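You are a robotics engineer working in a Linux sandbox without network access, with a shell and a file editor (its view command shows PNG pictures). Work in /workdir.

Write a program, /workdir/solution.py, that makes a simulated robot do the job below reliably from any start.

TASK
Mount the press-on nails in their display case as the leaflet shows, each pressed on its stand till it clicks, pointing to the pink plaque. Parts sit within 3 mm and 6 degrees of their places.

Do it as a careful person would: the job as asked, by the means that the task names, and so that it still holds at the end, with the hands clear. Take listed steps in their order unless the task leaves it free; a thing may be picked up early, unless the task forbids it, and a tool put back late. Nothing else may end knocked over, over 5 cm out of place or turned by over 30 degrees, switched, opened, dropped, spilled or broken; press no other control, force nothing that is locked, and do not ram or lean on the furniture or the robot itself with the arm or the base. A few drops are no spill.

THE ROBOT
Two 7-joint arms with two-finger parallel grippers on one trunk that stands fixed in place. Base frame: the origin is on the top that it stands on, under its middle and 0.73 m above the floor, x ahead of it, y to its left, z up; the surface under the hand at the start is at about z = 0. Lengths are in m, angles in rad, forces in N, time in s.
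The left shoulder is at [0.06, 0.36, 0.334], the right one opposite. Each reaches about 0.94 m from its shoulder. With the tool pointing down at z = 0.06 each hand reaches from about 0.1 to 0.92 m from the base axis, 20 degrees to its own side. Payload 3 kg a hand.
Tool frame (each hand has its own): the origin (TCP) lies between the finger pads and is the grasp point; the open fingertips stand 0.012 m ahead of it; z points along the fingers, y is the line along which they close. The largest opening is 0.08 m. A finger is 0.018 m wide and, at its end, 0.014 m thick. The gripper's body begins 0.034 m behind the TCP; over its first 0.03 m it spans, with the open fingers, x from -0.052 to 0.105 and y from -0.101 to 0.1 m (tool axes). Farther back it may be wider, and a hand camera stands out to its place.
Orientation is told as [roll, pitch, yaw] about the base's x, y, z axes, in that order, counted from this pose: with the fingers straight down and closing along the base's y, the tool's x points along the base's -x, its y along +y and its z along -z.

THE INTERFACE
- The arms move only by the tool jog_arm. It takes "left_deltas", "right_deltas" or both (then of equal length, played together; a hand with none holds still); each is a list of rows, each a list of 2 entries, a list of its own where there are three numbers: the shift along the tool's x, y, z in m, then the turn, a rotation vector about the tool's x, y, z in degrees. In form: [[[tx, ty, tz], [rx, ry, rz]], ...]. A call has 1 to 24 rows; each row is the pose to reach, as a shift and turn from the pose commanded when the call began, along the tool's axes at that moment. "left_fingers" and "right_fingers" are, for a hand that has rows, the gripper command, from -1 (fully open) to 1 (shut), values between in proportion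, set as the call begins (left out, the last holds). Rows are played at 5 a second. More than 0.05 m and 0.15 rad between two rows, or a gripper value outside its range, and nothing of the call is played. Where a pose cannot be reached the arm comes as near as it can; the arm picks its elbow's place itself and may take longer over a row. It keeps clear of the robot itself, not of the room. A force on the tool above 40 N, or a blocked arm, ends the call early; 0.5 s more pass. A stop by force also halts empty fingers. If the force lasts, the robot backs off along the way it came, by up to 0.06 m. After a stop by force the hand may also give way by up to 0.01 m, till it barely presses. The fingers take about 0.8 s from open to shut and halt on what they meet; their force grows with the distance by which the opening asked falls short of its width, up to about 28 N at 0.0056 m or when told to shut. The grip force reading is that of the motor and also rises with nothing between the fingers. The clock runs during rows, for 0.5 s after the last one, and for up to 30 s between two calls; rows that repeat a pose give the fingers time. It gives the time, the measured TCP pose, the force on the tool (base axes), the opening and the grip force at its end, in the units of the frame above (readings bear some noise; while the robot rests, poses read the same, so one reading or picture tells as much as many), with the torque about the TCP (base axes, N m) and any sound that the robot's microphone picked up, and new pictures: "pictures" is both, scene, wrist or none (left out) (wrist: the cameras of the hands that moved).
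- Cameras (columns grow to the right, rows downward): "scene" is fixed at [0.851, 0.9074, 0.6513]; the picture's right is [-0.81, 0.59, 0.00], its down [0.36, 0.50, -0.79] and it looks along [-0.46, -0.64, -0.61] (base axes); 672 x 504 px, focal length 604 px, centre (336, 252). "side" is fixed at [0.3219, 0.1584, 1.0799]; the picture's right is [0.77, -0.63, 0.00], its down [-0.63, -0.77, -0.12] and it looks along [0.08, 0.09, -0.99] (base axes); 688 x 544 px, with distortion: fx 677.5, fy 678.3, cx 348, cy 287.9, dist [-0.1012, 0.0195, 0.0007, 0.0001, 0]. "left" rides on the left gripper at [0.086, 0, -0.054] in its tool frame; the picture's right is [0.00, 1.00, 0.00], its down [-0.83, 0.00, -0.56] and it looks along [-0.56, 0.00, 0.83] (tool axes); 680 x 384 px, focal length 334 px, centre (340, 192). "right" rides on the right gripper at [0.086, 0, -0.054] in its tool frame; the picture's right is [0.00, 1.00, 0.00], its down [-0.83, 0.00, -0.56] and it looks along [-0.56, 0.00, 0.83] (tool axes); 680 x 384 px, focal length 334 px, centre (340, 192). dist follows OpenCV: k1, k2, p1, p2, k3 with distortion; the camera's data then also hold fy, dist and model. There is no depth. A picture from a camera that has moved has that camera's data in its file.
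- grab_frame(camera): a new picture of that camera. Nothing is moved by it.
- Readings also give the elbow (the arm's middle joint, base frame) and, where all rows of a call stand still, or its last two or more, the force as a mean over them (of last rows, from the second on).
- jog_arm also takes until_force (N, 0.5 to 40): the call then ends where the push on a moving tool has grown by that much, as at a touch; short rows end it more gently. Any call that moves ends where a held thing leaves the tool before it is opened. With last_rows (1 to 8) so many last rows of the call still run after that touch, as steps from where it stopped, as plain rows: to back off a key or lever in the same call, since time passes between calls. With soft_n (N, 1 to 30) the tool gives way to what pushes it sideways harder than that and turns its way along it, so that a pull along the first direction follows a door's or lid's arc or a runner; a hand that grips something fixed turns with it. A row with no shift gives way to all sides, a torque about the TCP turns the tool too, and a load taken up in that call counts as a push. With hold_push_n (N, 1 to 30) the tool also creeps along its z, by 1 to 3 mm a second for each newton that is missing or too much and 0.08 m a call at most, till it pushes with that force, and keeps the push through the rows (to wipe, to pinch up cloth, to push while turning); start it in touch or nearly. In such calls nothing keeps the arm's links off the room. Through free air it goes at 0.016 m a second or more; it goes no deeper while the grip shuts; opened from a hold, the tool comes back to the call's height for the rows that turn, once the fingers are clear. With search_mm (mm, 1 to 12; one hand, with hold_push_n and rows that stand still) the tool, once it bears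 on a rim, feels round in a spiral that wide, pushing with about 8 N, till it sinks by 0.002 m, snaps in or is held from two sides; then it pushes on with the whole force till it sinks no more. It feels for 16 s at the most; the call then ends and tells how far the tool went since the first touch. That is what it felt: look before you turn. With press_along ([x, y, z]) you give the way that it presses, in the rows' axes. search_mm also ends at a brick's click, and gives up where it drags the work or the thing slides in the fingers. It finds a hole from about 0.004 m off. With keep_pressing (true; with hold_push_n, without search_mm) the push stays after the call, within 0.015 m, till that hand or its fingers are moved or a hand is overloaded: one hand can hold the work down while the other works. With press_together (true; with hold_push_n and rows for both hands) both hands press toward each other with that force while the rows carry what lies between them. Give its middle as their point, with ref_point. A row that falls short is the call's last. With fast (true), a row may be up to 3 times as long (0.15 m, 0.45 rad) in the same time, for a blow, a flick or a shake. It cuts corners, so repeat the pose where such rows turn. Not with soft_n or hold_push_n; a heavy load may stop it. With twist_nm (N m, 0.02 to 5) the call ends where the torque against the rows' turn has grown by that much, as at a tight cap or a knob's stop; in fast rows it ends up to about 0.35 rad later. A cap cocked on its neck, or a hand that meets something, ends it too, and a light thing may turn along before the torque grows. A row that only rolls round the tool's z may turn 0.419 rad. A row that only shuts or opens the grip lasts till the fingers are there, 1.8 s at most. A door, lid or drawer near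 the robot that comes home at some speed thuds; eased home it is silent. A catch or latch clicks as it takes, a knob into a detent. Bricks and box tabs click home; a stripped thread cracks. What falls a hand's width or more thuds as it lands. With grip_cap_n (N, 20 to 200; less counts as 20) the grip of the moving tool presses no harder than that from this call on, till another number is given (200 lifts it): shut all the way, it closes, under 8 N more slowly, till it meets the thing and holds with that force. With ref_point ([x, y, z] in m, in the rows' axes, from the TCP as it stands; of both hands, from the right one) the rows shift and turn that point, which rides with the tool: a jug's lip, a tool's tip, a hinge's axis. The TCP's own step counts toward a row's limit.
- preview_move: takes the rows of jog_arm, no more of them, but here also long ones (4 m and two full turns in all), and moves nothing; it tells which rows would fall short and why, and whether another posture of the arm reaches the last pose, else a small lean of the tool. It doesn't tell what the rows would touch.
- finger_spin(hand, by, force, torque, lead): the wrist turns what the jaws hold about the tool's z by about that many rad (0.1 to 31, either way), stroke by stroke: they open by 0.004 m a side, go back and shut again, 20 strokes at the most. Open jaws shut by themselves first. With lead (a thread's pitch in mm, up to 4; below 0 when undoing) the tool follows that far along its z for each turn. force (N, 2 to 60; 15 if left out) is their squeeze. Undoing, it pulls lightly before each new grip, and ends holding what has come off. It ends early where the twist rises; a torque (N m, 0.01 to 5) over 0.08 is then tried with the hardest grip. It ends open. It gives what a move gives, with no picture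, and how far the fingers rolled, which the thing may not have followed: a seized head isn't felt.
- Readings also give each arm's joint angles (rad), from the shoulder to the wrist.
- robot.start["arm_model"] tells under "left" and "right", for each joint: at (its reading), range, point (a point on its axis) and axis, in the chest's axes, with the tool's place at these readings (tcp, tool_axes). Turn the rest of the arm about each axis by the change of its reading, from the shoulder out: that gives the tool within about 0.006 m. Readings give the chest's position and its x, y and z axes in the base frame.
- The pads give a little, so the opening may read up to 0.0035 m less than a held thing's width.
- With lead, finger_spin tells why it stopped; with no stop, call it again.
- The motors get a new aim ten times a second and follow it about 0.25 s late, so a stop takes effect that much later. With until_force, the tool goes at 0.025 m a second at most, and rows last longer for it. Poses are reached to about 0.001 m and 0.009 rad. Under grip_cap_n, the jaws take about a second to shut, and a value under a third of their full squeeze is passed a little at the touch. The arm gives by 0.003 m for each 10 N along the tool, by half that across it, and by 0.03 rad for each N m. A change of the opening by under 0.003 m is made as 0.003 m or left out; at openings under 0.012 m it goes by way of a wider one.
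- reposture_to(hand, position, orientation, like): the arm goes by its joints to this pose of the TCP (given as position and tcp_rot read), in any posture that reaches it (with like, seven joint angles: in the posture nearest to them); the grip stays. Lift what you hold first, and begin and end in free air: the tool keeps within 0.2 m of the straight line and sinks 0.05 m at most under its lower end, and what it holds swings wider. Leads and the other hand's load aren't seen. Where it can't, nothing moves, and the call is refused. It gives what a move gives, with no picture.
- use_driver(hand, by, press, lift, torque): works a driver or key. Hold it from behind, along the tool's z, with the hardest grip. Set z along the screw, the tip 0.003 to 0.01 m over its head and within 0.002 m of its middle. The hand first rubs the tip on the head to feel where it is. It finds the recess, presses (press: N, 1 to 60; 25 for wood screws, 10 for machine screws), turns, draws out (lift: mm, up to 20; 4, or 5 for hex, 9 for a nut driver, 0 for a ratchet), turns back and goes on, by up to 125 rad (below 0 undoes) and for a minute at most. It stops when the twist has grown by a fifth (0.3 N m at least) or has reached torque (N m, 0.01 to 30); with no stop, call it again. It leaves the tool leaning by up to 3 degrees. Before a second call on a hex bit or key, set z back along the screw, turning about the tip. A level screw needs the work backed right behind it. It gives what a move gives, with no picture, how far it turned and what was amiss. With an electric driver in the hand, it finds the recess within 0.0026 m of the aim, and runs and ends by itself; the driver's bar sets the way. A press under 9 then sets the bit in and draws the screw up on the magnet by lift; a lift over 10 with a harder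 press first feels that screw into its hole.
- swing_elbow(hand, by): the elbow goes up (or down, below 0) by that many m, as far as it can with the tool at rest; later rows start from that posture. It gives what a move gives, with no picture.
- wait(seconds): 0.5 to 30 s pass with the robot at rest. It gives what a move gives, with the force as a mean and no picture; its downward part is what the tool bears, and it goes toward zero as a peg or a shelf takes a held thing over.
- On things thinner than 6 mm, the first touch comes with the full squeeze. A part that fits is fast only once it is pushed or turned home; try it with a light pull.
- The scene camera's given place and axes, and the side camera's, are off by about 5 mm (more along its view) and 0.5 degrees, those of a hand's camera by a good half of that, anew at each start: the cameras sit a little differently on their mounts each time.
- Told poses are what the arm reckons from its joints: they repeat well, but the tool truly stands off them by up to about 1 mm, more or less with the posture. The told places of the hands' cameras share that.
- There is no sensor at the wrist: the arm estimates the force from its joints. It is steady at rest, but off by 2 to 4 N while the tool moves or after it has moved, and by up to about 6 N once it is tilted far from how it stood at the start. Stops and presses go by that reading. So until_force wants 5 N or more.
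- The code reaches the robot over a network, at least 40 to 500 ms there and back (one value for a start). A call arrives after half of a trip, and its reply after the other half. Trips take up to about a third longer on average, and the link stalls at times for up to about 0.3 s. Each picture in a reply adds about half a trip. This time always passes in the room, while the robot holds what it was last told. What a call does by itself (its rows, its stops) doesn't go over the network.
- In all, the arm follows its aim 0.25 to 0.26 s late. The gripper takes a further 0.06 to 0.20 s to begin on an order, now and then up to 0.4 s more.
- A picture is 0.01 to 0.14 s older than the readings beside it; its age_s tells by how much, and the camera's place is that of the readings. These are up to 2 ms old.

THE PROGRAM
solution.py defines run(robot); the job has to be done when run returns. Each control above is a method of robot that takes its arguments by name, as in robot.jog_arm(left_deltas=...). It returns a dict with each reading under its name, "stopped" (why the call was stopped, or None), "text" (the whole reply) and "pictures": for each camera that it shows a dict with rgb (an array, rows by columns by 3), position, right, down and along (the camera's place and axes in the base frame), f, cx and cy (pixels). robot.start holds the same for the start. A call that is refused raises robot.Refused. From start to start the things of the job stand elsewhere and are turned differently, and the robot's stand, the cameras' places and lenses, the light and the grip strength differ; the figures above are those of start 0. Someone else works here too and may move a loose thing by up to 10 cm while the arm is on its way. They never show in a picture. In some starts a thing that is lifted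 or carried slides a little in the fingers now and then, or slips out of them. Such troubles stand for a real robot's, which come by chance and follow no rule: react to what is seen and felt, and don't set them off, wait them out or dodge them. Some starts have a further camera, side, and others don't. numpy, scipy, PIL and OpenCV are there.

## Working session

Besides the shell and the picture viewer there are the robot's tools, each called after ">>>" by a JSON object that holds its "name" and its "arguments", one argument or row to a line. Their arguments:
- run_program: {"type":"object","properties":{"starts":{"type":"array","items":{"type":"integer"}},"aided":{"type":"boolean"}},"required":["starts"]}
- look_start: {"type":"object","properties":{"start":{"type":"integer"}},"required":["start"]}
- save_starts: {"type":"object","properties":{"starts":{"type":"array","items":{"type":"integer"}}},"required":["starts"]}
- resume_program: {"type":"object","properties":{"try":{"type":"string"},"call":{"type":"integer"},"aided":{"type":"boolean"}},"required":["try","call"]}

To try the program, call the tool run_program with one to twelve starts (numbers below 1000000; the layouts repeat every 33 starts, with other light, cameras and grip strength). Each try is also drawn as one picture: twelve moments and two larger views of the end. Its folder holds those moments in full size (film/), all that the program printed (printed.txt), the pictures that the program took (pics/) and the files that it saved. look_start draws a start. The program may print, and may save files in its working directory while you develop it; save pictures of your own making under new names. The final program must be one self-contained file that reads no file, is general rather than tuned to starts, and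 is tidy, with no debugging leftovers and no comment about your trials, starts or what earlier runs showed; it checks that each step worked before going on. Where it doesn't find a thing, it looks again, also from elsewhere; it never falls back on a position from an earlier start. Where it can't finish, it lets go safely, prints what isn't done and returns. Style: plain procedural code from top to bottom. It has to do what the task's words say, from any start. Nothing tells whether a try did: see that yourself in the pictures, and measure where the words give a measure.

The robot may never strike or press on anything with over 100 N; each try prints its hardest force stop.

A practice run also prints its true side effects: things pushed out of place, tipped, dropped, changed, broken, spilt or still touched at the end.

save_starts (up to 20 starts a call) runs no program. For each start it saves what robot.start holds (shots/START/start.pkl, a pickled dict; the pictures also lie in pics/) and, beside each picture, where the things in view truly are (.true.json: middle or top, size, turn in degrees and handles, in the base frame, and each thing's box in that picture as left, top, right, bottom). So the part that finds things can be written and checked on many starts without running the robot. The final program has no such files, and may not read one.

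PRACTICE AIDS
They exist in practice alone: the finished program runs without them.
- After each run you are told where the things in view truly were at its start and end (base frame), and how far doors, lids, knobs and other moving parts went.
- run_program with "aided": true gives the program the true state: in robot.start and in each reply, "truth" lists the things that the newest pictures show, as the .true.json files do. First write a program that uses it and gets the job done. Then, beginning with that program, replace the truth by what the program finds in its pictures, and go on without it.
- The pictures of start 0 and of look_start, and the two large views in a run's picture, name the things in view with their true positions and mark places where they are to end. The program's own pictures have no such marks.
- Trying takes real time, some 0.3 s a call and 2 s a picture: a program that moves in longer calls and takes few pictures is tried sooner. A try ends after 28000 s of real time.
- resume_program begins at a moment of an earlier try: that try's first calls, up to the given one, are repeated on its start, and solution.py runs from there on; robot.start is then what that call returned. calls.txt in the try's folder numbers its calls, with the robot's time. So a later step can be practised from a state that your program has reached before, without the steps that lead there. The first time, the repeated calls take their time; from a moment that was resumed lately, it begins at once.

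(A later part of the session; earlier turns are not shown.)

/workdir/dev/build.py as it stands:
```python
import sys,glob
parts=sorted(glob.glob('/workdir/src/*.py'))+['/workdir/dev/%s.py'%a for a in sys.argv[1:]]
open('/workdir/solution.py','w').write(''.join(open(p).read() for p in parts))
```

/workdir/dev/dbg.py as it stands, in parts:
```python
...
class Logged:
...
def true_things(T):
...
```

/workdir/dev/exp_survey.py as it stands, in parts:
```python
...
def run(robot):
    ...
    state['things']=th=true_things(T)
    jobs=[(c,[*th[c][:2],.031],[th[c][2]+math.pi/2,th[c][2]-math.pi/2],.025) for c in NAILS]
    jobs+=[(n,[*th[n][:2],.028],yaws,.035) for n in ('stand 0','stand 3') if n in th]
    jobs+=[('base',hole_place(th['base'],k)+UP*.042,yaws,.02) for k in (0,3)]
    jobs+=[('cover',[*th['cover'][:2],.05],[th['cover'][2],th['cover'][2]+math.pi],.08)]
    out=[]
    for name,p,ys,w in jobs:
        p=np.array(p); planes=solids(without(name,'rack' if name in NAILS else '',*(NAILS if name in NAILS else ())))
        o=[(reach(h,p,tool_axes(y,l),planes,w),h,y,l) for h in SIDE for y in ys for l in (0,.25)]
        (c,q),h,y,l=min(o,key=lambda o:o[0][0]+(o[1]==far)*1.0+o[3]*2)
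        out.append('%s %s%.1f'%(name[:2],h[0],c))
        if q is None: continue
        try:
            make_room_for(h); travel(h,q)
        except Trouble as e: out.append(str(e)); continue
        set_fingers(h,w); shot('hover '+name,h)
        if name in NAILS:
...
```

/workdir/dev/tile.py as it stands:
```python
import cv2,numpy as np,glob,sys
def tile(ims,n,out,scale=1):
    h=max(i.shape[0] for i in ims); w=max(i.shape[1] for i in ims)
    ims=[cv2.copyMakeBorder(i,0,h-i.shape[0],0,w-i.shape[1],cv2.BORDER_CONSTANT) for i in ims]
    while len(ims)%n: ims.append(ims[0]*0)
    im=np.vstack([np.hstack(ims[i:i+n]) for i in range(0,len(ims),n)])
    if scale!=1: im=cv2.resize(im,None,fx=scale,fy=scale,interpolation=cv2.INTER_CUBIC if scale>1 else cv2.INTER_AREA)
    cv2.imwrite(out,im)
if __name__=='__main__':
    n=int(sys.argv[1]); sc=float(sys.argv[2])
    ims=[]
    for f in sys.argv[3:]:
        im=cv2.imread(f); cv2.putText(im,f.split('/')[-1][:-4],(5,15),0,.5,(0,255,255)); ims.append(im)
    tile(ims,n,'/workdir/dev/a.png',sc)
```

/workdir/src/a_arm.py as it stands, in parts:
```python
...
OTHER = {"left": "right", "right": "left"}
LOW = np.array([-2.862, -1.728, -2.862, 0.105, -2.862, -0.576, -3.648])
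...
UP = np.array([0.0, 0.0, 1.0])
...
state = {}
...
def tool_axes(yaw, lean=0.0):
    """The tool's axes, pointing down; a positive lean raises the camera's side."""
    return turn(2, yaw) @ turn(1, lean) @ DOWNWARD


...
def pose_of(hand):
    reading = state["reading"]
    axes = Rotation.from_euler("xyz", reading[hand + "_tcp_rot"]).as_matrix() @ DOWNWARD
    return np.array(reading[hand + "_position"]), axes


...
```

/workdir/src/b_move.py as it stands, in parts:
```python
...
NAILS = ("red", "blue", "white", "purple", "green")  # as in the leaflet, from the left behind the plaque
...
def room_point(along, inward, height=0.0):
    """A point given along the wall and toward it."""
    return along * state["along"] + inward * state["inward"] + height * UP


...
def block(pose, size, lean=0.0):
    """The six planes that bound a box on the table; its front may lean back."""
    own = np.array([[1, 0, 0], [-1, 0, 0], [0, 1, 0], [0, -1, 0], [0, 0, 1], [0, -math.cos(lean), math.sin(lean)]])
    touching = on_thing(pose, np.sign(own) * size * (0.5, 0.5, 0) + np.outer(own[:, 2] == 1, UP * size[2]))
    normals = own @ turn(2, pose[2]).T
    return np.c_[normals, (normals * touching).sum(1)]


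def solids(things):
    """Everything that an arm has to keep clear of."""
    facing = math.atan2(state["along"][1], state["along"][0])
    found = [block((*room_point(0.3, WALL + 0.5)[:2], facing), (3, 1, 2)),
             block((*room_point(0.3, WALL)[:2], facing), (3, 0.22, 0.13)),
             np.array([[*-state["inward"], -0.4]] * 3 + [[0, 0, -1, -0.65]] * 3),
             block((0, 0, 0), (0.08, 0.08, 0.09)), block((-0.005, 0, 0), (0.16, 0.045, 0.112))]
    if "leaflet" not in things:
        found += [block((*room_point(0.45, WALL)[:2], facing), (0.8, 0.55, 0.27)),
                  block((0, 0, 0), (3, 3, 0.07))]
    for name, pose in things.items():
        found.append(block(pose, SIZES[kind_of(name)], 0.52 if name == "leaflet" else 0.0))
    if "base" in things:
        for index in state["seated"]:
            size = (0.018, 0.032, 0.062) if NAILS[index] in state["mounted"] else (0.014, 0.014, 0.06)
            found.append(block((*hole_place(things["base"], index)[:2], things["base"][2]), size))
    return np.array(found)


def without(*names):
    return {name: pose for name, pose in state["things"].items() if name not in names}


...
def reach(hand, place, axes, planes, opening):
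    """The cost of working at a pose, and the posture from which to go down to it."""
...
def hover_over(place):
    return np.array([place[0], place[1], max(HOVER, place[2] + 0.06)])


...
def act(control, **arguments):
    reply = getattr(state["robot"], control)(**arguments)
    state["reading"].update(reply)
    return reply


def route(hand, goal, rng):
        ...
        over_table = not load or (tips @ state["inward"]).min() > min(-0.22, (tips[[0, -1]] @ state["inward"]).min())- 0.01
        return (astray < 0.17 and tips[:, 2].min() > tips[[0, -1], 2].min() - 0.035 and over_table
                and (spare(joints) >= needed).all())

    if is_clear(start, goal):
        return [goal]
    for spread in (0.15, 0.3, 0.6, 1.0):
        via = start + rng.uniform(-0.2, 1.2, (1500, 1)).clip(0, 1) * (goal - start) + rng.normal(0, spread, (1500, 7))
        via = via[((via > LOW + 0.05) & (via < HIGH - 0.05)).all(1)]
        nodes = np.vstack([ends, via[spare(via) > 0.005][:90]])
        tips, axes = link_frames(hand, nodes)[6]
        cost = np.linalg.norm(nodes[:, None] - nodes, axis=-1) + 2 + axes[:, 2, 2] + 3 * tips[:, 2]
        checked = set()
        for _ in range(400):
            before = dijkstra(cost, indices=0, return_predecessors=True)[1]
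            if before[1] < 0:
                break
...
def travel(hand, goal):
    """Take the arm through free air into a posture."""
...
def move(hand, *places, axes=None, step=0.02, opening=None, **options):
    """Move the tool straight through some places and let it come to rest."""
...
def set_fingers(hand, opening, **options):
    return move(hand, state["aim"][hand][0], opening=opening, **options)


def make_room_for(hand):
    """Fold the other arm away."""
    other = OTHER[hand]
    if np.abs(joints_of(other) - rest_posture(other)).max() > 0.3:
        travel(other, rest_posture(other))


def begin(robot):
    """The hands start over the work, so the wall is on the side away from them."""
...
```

View /workdir/dev/a.png

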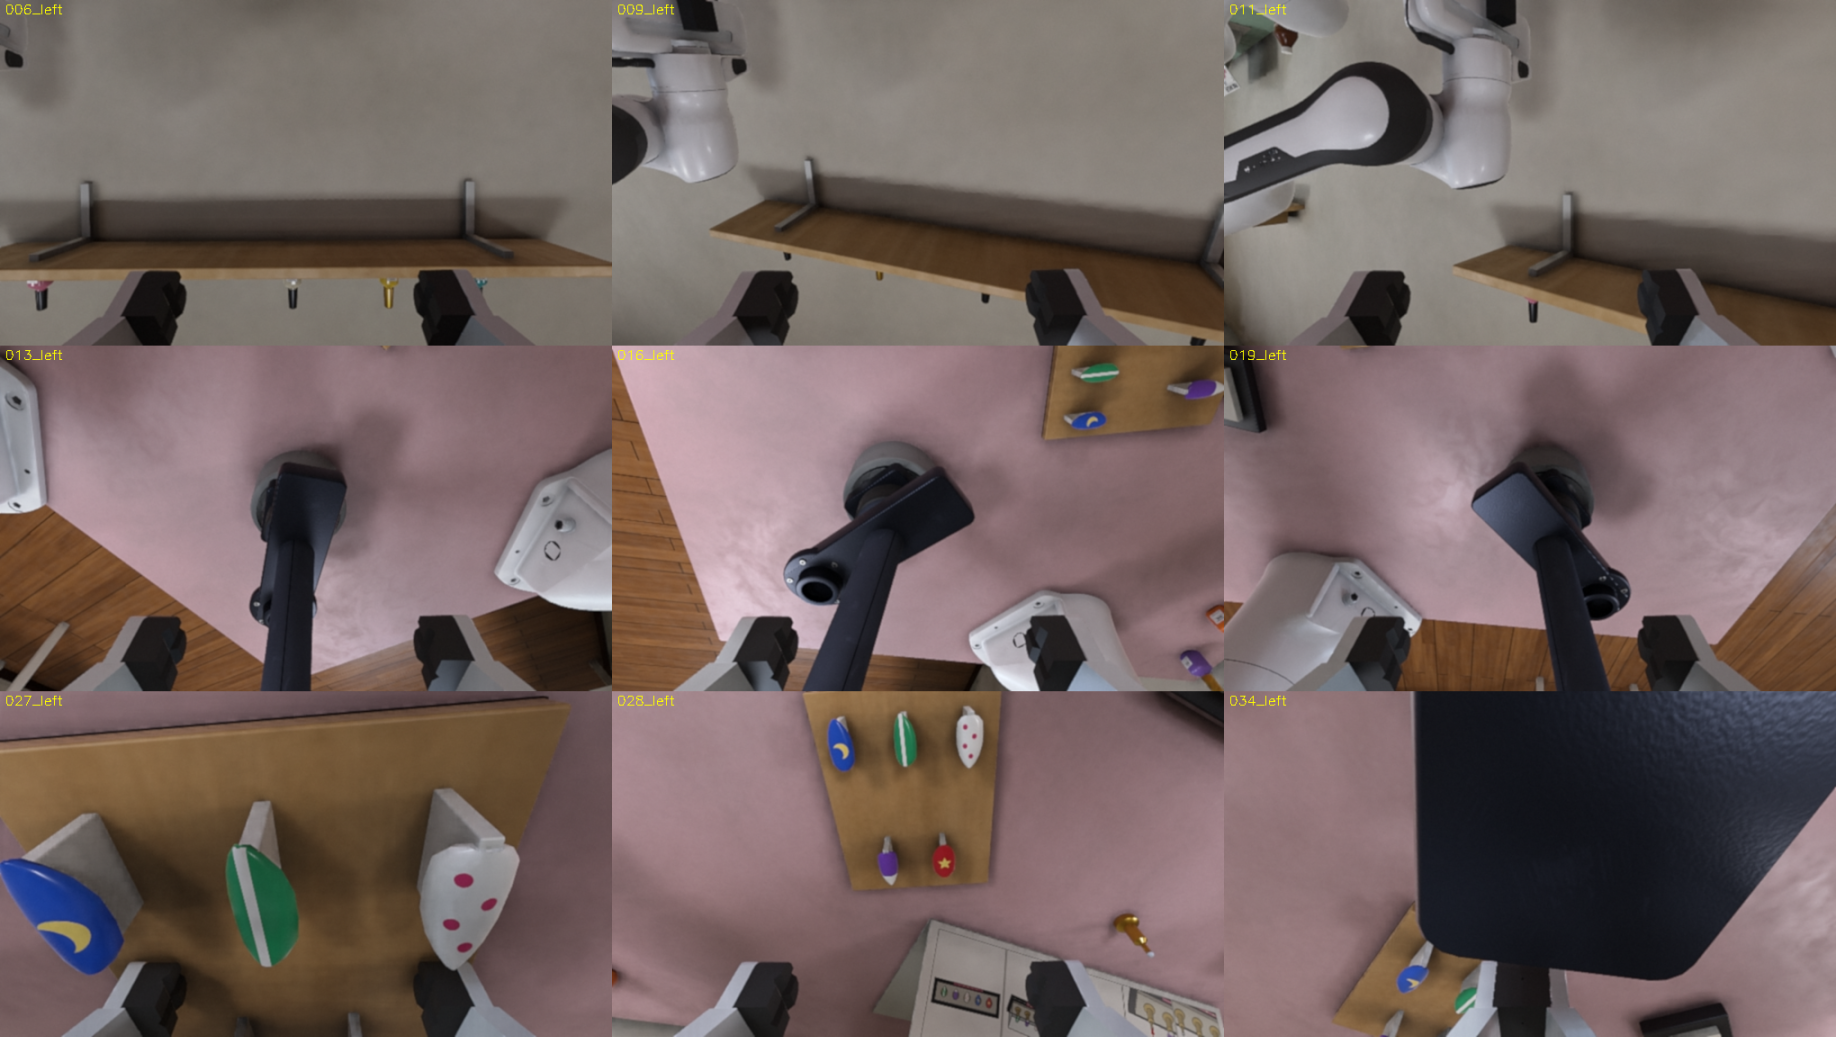

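```bash
cd /workdir && cat runs/020_start10/pics/006_left.json; cat > dev/tri.py <<'EOF'
import json,numpy as np
def cam(f):
    j=json.load(open(f)); return j
def ray(j,u,v):
    d=np.array(j['along'])+np.array(j['right'])*(u-j['cx'])/j['f']+np.array(j['down'])*(v-j['cy'])/j['f']; return np.array(j['position']),d/np.linalg.norm(d)
def tri(rays):
    A=sum(np.eye(3)-np.outer(d,d) for o,d in rays); b=sum((np.eye(3)-np.outer(d,d))@o for o,d in rays); return np.linalg.solve(A,b)
if __name__=='__main__':
    C={k:cam(f'runs/020_start10/pics/{k:03d}_left.json') for k in (6,9,11,13,16,19)}
    off={6:(0,0),9:(612,0),11:(1224,0),13:(0,346),16:(612,346),19:(1224,346)}
    R=lambda k,u,v:ray(C[k],(u-off[k][0])/.9,(v-off[k][1])/.9)
    tn=lambda p:np.round([(p[0]+p[1])/2**.5,(p[0]-p[1])/2**.5,p[2]],3)
    print('shelf corner',tn(tri([R(9,711,231),R(11,1454,265)])))
    print('bracket tip',tn(tri([R(6,33,258),R(9,777,228),R(11,1531,271)])),'bracket low',tn(tri([R(6,86,183),R(9,808,158),R(11,1568,193)])),tn(tri([R(6,86,240),R(9,812,207),R(11,1568,252)])))
    print('plate',tri([R(13,283,463),R(16,942,466),R(19,1473,497)]).round(3),tri([R(13,347,476),R(16,975,518),R(19,1520,461)]).round(3), tri([R(16,819,590),R(19,1603,604)]).round(3))
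EOF
python3 dev/tri.py
```

```text
{"position": [0.3751, 0.261, 0.6088], "right": [0.7057, 0.7085, 0.0047], "down": [-0.0194, 0.0127, 0.9997], "along": [0.7082, -0.7056, 0.0228], "f": 333.5, "cx": 340.0, "cy": 192.0, "age_s": 0.018}shelf corner [-0.084  0.49   0.747]
bracket tip [0.029 0.539 0.748] bracket low [0.033 0.649 0.638] [0.045 0.628 0.74 ]
plate [0.072 0.027 0.096] [ 0.073 -0.024  0.101] [-0.084 -0.002  0.114]
```

```bash
cd /workdir && python3 - <<'EOF'
s=open('src/b_move.py').read()
s=s.replace('''np.array([[*-state["inward"], -0.4]] * 3 + [[0, 0, -1, -0.65]] * 3)''','''np.array([[*-state["inward"], -0.43]] * 3 + [[0, 0, -1, -0.71]] * 3)''')
s=s.replace("block((-0.005, 0, 0), (0.16, 0.045, 0.112))","block((-0.018, 0, 0), (0.184, 0.052, 0.104))")
s=s.replace('''        via = via[((via > LOW''','''        via[::2, [2, 4]] *= 0.3
        via[::2, 5] = math.pi - via[::2, 1] - via[::2, 3]
        via = via[((via > LOW''')
open('src/b_move.py','w').write(s)
EOF
cat > dev/exp2.py <<'EOF'

def run(robot):
    begin(Logged(robot)); h=state['near']; far=OTHER[h]
    state['things']=th=true_things(robot.start['truth'])
    make_room_for(h)
    planes=solids(without('rack',*NAILS)); planes=np.delete(planes,4,0)
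    for p,ys in (([.157,.033,.045],(th['purple'][2]+math.pi/2,th['purple'][2]-math.pi/2)),([.15,0,.05],(math.pi/2,-math.pi/2))):
        p=np.array(p)
        (c,q),y=min([(reach(h,p,tool_axes(y),planes,.025),y) for y in ys],key=lambda o:o[0][0]); travel(h,q); set_fingers(h,.025)
        r=move(h,p,until_force=6,step=.004,pictures='scene'); print(c,pose_of(h)[0],r['stopped'],r[h+'_wrist_force'],'reach' in r['text'])
        move(h,hover_over(p))
EOF
python3 dev/build.py dbg exp2
```

```text
(no output)
```

>>> {"name": "run_program", "arguments": {
  "starts": [5],
  "aided": true
}}

```text
start 5: the program ran to its end; ended at 32 s after 11 calls; force stops 0; side effects: none; picture: runs/021_start5/film.png
truly, at the start (base frame, m): nail display base middle [0.29, 0.327, 0.011], turned 79.0 degrees; nail stand middle [0.479, 0.4, 0.023], turned -66.0 degrees; nail stand middle [0.556, 0.316, 0.023], turned -55.0 degrees; nail stand middle [0.51, 0.464, 0.023], turned -155.0 degrees; nail stand middle [0.63, 0.248, 0.023], turned 124.0 degrees; nail stand middle [0.626, 0.382, 0.023], turned -57.0 degrees; clear cover middle [0.47, 0.208, 0.034], turned 179.0 degrees; red nail tip middle [0.195, 0.055, 0.03], turned -155.0 degrees; blue nail tip middle [0.101, 0.11, 0.03], turned -155.0 degrees; white nail tip middle [0.175, 0.141, 0.03], turned 25.0 degrees; purple nail tip middle [0.157, 0.033, 0.03], turned 25.0 degrees; green nail tip middle [0.137, 0.127, 0.031], turned -155.0 degrees; leaflet middle [0.655, -0.022, 0.133], turned -125.0 degrees
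truly, at the end (base frame, m): nail display base middle [0.29, 0.327, 0.011], turned 79.0 degrees; nail stand middle [0.479, 0.4, 0.023], turned -66.0 degrees; nail stand middle [0.556, 0.316, 0.023], turned -55.0 degrees; nail stand middle [0.51, 0.464, 0.023], turned -155.0 degrees; nail stand middle [0.63, 0.248, 0.023], turned 124.0 degrees; nail stand middle [0.626, 0.382, 0.023], turned -57.0 degrees; clear cover middle [0.47, 0.208, 0.034], turned 179.0 degrees; red nail tip middle [0.195, 0.055, 0.03], turned -155.0 degrees; blue nail tip middle [0.101, 0.11, 0.03], turned -155.0 degrees; white nail tip middle [0.175, 0.141, 0.03], turned 25.0 degrees; purple nail tip middle [0.157, 0.033, 0.03], turned 25.0 degrees; green nail tip middle [0.137, 0.127, 0.031], turned -155.0 degrees; nail drying block middle [0.159, 0.08, 0.016], turned -155.0 degrees; nail polish bottle middle [0.265, -0.47, 0.037], turned -149.0 degrees; nail polish bottle middle [0.209, -0.576, 0.037], turned -128.0 degrees
0.7190986129387283 [0.157  0.0326 0.045 ] None [0.2, -0.4, -0.5] False
0.8396159018498555 [0.15   0.0003 0.0499] None [-0.9, 0.4, 0.6] False
```

```bash
cd /workdir && python3 dev/tile.py 2 1.3 $(ls runs/021_start5/pics/*scene.png | tail -2)
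```

```text
(no output)
```

View /workdir/dev/a.png

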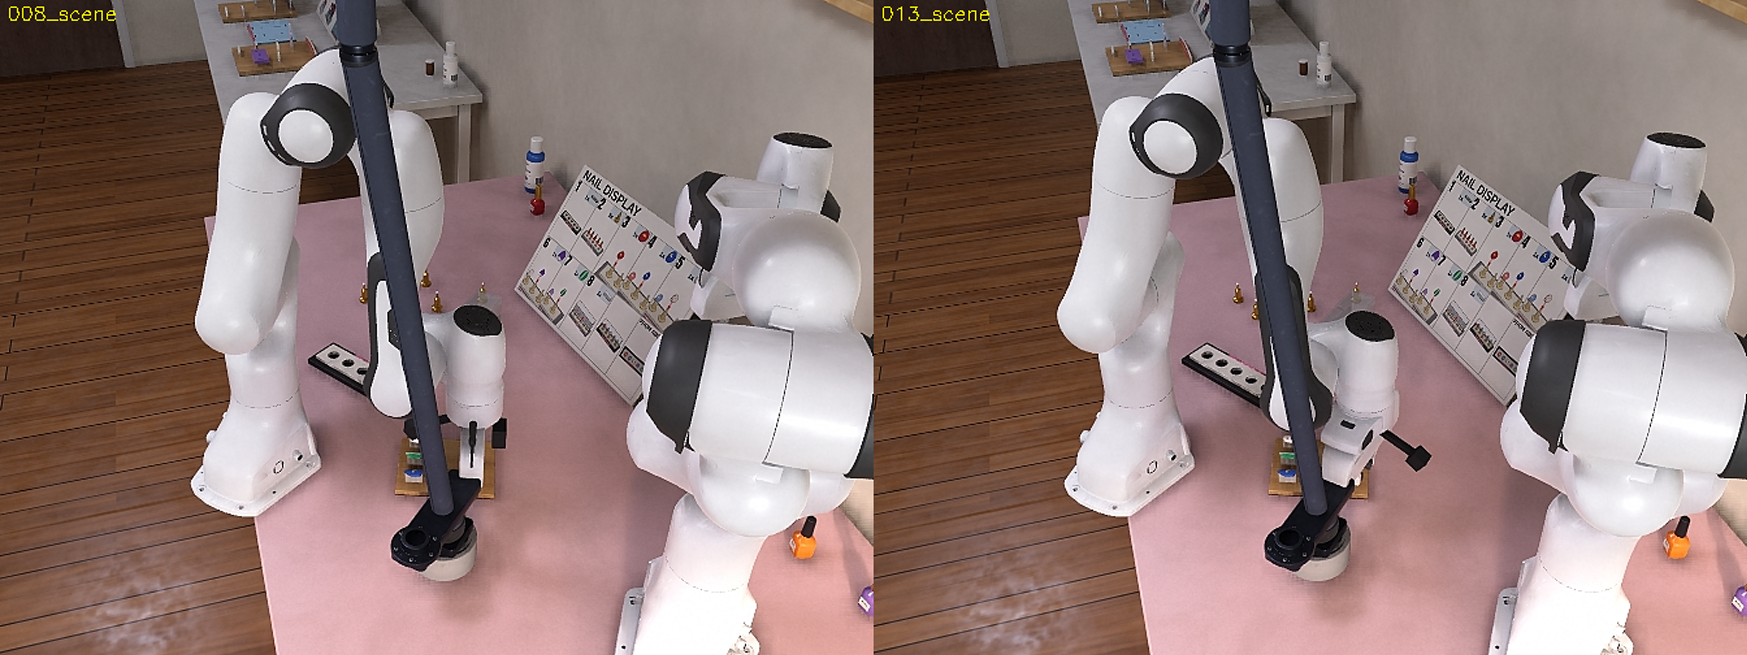

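```bash
cd /workdir; cat > dev/exp2.py <<'EOF'

def run(robot):
    begin(Logged(robot)); h=state['near']; far=OTHER[h]
    state['things']=th=true_things(robot.start['truth'])
    make_room_for(h)
    def tr(tag): print(tag,state['reading']['time'],{k:(v[:2].tolist(),round(math.degrees(v[2]))) for k,v in true_things(state['robot'].truth).items() if k in('blue',)},[t['tilt'] for t in state['robot'].truth if 'tip' in t['name']],state['reading'][h+'_width'])
    planes=solids(without('rack',*NAILS)); p=np.array([*th['red'][:2],.033])
    (c,q),y=min([(reach(h,p,tool_axes(y),planes,.025),y) for y in (th['red'][2]+math.pi/2,th['red'][2]-math.pi/2)],key=lambda o:o[0][0])
    travel(h,q); set_fingers(h,.025,pictures='wrist'); tr('start')
    move(h,p); set_fingers(h,0); move(h,p+UP*.05); a=p+room_point(-.02,.13)*(1,1,0); move(h,a+UP*.05,a*(1,1,0)+UP*.015); set_fingers(h,.025); move(h,a+UP*.05,p+UP*.05,pictures='wrist'); tr('red off')
    g=p*(1,1,0)+UP*.027; move(h,g); set_fingers(h,.009); set_fingers(h,0,pictures='wrist'); tr('gripped')
    d=np.array([.05,.0,0])
    move(h,g+d,step=.004,pictures='wrist'); tr('slid')
    act('wait',seconds=3); act('grab_frame',camera=h); tr('wait')
    move(h,g,step=.004,pictures='wrist'); tr('back')
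    move(h,g+d,step=.01,axes=tool_axes(y+.2),pictures='wrist'); tr('fast')
    move(h,g+d+UP*.004,step=.002); move(h,g+UP*.004,step=.005,axes=tool_axes(y),pictures='wrist'); tr('lifted'); move(h,g,step=.001)
    set_fingers(h,.025); move(h,hover_over(p),pictures='wrist'); tr('off')
    act('wait',seconds=20); act('grab_frame',camera=h); tr('wait')
EOF
python3 dev/build.py dbg exp2
```

```text
(no output)
```

>>> {"name": "run_program", "arguments": {
  "starts": [5,6],
  "aided": true
}}

```text
start 5: the program ran to its end; ended at 71 s after 26 calls; force stops 0; side effects: none; picture: runs/022_start5/film.png
truly, at the start (base frame, m): nail display base middle [0.29, 0.327, 0.011], turned 79.0 degrees; nail stand middle [0.479, 0.4, 0.023], turned -66.0 degrees; nail stand middle [0.556, 0.316, 0.023], turned -55.0 degrees; nail stand middle [0.51, 0.464, 0.023], turned -155.0 degrees; nail stand middle [0.63, 0.248, 0.023], turned 124.0 degrees; nail stand middle [0.626, 0.382, 0.023], turned -57.0 degrees; clear cover middle [0.47, 0.208, 0.034], turned 179.0 degrees; red nail tip middle [0.195, 0.055, 0.03], turned -155.0 degrees; blue nail tip middle [0.101, 0.11, 0.03], turned -155.0 degrees; white nail tip middle [0.175, 0.141, 0.03], turned 25.0 degrees; purple nail tip middle [0.157, 0.033, 0.03], turned 25.0 degrees; green nail tip middle [0.137, 0.127, 0.031], turned -155.0 degrees; leaflet middle [0.655, -0.022, 0.133], turned -125.0 degrees
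truly, at the end (base frame, m): nail display base middle [0.29, 0.327, 0.011], turned 79.0 degrees; nail stand middle [0.479, 0.4, 0.023], turned -66.0 degrees; nail stand middle [0.556, 0.316, 0.023], turned -55.0 degrees; nail stand middle [0.51, 0.464, 0.023], turned -155.0 degrees; nail stand middle [0.63, 0.248, 0.023], turned 124.0 degrees; nail stand middle [0.626, 0.382, 0.023], turned -57.0 degrees; clear cover middle [0.47, 0.208, 0.034], turned 179.0 degrees; red nail tip middle [0.271, -0.055, 0.003], turned -153.0 degrees; blue nail tip middle [0.101, 0.11, 0.03], turned -155.0 degrees; white nail tip middle [0.175, 0.14, 0.03], turned 25.0 degrees; purple nail tip middle [0.157, 0.033, 0.03], turned 25.0 degrees; green nail tip middle [0.137, 0.127, 0.031], turned -155.0 degrees; nail drying block middle [0.159, 0.08, 0.016], turned -155.0 degrees; nail polish bottle middle [0.265, -0.47, 0.037], turned -149.0 degrees; nail polish bottle middle [0.209, -0.576, 0.037], turned -128.0 degrees
start 13.0 {'blue': ([0.101, 0.11], -155)} [0, 0, 0, 0, 0] 0.0246
red off 24.6 {'blue': ([0.101, 0.11], -155)} [1, 0, 0, 0, 0] 0.0256
gripped 28.3 {'blue': ([0.101, 0.11], -155)} [1, 1, 1, 1, 0] 0.0038
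slid 31.8 {'blue': ([0.151, 0.11], -155)} [1, 1, 1, 1, 0] 0.0038
wait 35.4 {'blue': ([0.151, 0.11], -155)} [1, 2, 1, 2, 1] 0.0038
back 38.8 {'blue': ([0.101, 0.11], -155)} [1, 2, 1, 2, 1] 0.0038
fast 40.6 {'blue': ([0.142, 0.091], -143)} [1, 3, 0, 3, 1] 0.0038
lifted 44.8 {'blue': ([0.101, 0.11], -155)} [1, 3, 0, 3, 1] 0.0038
off 49.7 {'blue': ([0.101, 0.11], -155)} [1, 3, 0, 3, 1] 0.0248
wait 70.4 {'blue': ([0.101, 0.11], -155)} [1, 3, 0, 3, 1] 0.0248

start 6: the program ran to its end; ended at 77 s after 26 calls; force stops 0; side effects: none; picture: runs/022_start6/film.png
truly, at the start (base frame, m): nail display base middle [0.305, 0.26, 0.011], turned 169.0 degrees; nail stand middle [0.61, 0.282, 0.023], turned 106.0 degrees; nail stand middle [0.541, 0.522, 0.023], turned 57.0 degrees; nail stand middle [0.511, 0.25, 0.023], turned -122.0 degrees; nail stand middle [0.55, 0.413, 0.023], turned 163.0 degrees; nail stand middle [0.468, 0.329, 0.023], turned -163.0 degrees; clear cover middle [0.442, 0.072, 0.034], turned 72.0 degrees; red nail tip middle [0.197, 0.075, 0.03], turned -152.0 degrees; blue nail tip middle [0.101, 0.126, 0.03], turned -152.0 degrees; white nail tip middle [0.173, 0.16, 0.03], turned 28.0 degrees; purple nail tip middle [0.16, 0.051, 0.03], turned 28.0 degrees; green nail tip middle [0.136, 0.144, 0.031], turned -152.0 degrees; leaflet middle [0.676, -0.018, 0.133], turned -130.0 degrees
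truly, at the end (base frame, m): nail display base middle [0.305, 0.26, 0.011], turned 169.0 degrees; nail stand middle [0.61, 0.282, 0.023], turned 106.0 degrees; nail stand middle [0.541, 0.522, 0.023], turned 57.0 degrees; nail stand middle [0.511, 0.25, 0.023], turned -122.0 degrees; nail stand middle [0.55, 0.413, 0.023], turned 163.0 degrees; nail stand middle [0.468, 0.329, 0.023], turned -163.0 degrees; clear cover middle [0.442, 0.072, 0.034], turned 72.0 degrees; red nail tip middle [0.278, -0.034, 0.003], turned -147.0 degrees; blue nail tip middle [0.1, 0.126, 0.03], turned -152.0 degrees; white nail tip middle [0.172, 0.16, 0.03], turned 28.0 degrees; purple nail tip middle [0.16, 0.051, 0.03], turned 28.0 degrees; green nail tip middle [0.136, 0.144, 0.031], turned -152.0 degrees; nail drying block middle [0.16, 0.099, 0.016], turned -152.0 degrees; nail polish bottle middle [0.265, -0.47, 0.037], turned -149.0 degrees; nail polish bottle middle [0.209, -0.576, 0.037], turned -128.0 degrees
start 11.1 {'blue': ([0.101, 0.126], -152)} [0, 0, 0, 0, 0] 0.0248
red off 24.8 {'blue': ([0.101, 0.126], -152)} [1, 0, 0, 0, 0] 0.0256
gripped 29.6 {'blue': ([0.1, 0.125], -152)} [1, 1, 1, 1, 0] 0.0036
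slid 33.4 {'blue': ([0.15, 0.125], -152)} [1, 3, 0, 2, 1] 0.0036
wait 37.5 {'blue': ([0.15, 0.125], -152)} [1, 3, 1, 3, 1] 0.0036
back 41.7 {'blue': ([0.1, 0.125], -152)} [1, 3, 1, 3, 1] 0.0036
fast 43.9 {'blue': ([0.142, 0.105], -141)} [1, 3, 1, 3, 1] 0.0036
lifted 48.8 {'blue': ([0.1, 0.125], -152)} [1, 5, 0, 4, 1] 0.0036
off 54.8 {'blue': ([0.1, 0.126], -152)} [1, 5, 1, 4, 1] 0.0248
wait 75.8 {'blue': ([0.1, 0.126], -152)} [1, 5, 1, 4, 1] 0.0248
```

```bash
cd /workdir; sed -i 's/for y in ys for l in (0,.25)\]/for y in ys for l in ((0,.3,.6) if "stand" in name else (0,.25))]/' dev/exp_survey.py; python3 dev/build.py dbg exp_survey; export OMP_NUM_THREADS=1; python3 dev/fake.py $(seq 0 16) > /tmp/f1.txt 2>&1 & OMP_NUM_THREADS=1 python3 dev/fake.py $(seq 17 32) > /tmp/f2.txt 2>&1; wait; cat /tmp/f1.txt /tmp/f2.txt | paste - - | cut -c1-230 | grep -E "clear|TROU|st linf"
```

```text
16 re r0.0 bl r0.3 wh r0.6 pu r0.0 gr r0.1 st l0.0 st linf ba r0.0 ba r0.3 co r0.0	    hops 24 3s
26 re r0.0 bl r0.1 wh r0.1 pu r0.0 gr r0.2 st l0.1 st linf ba l0.3 ba l1.6 co r0.3	    hops 23 2s
30 re r0.0 bl r0.0 wh r0.2 pu r0.0 gr r0.0 st r0.4 st linf ba r0.0 ba r0.0 co r0.0	    hops 19 2s
```

```bash
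cd /workdir && for s in 16 26 30; do grep -A14 "== $s " dev/summ.txt | grep -E "base|stand|cover" | cut -c1-70; done
```

```text
   clear cover [0.588, -0.258, 0.034] [0.21, 0.054, 0.068] -41.0 0 
   nail display base [0.363, -0.196, 0.011] [0.226, 0.07, 0.021] -127.
   nail stand [0.092, -0.114, 0.023] [0.022, 0.022, 0.046] -102.0 0 
   nail stand [0.123, -0.06, 0.023] [0.022, 0.022, 0.046] 92.0 0 
   nail stand [0.169, -0.324, 0.023] [0.022, 0.022, 0.046] 39.0 0 
   nail stand [0.22, -0.172, 0.023] [0.022, 0.022, 0.046] -147.0 0 
   nail stand [0.311, -0.107, 0.023] [0.022, 0.022, 0.046] -79.0 0 
   clear cover [0.383, -0.202, 0.034] [0.21, 0.054, 0.068] -24.0 0 
   nail display base [0.244, -0.321, 0.011] [0.226, 0.07, 0.021] 144.0
   nail stand [0.083, -0.156, 0.023] [0.022, 0.022, 0.046] 10.0 0 
   nail stand [0.1, -0.242, 0.023] [0.022, 0.022, 0.046] 38.0 0 
   nail stand [0.3, 0.023, 0.023] [0.022, 0.022, 0.046] -117.0 0 
   nail stand [0.362, 0.014, 0.023] [0.022, 0.022, 0.046] 136.0 0 
   nail stand [0.364, -0.327, 0.023] [0.022, 0.022, 0.046] 43.0 0 
   clear cover [0.496, -0.188, 0.034] [0.21, 0.054, 0.068] 137.0 0 
   nail display base [0.312, 0.002, 0.011] [0.226, 0.07, 0.021] -77.0 
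   nail stand [0.104, 0.0, 0.023] [0.022, 0.022, 0.046] -84.0 0 
   nail stand [0.123, -0.154, 0.023] [0.022, 0.022, 0.046] -104.0 0 
   nail stand [0.167, -0.225, 0.023] [0.022, 0.022, 0.046] 169.0 0 
   nail stand [0.226, -0.154, 0.023] [0.022, 0.022, 0.046] 4.0 0 
   nail stand [0.299, -0.174, 0.023] [0.022, 0.022, 0.046] 78.0 0 
```

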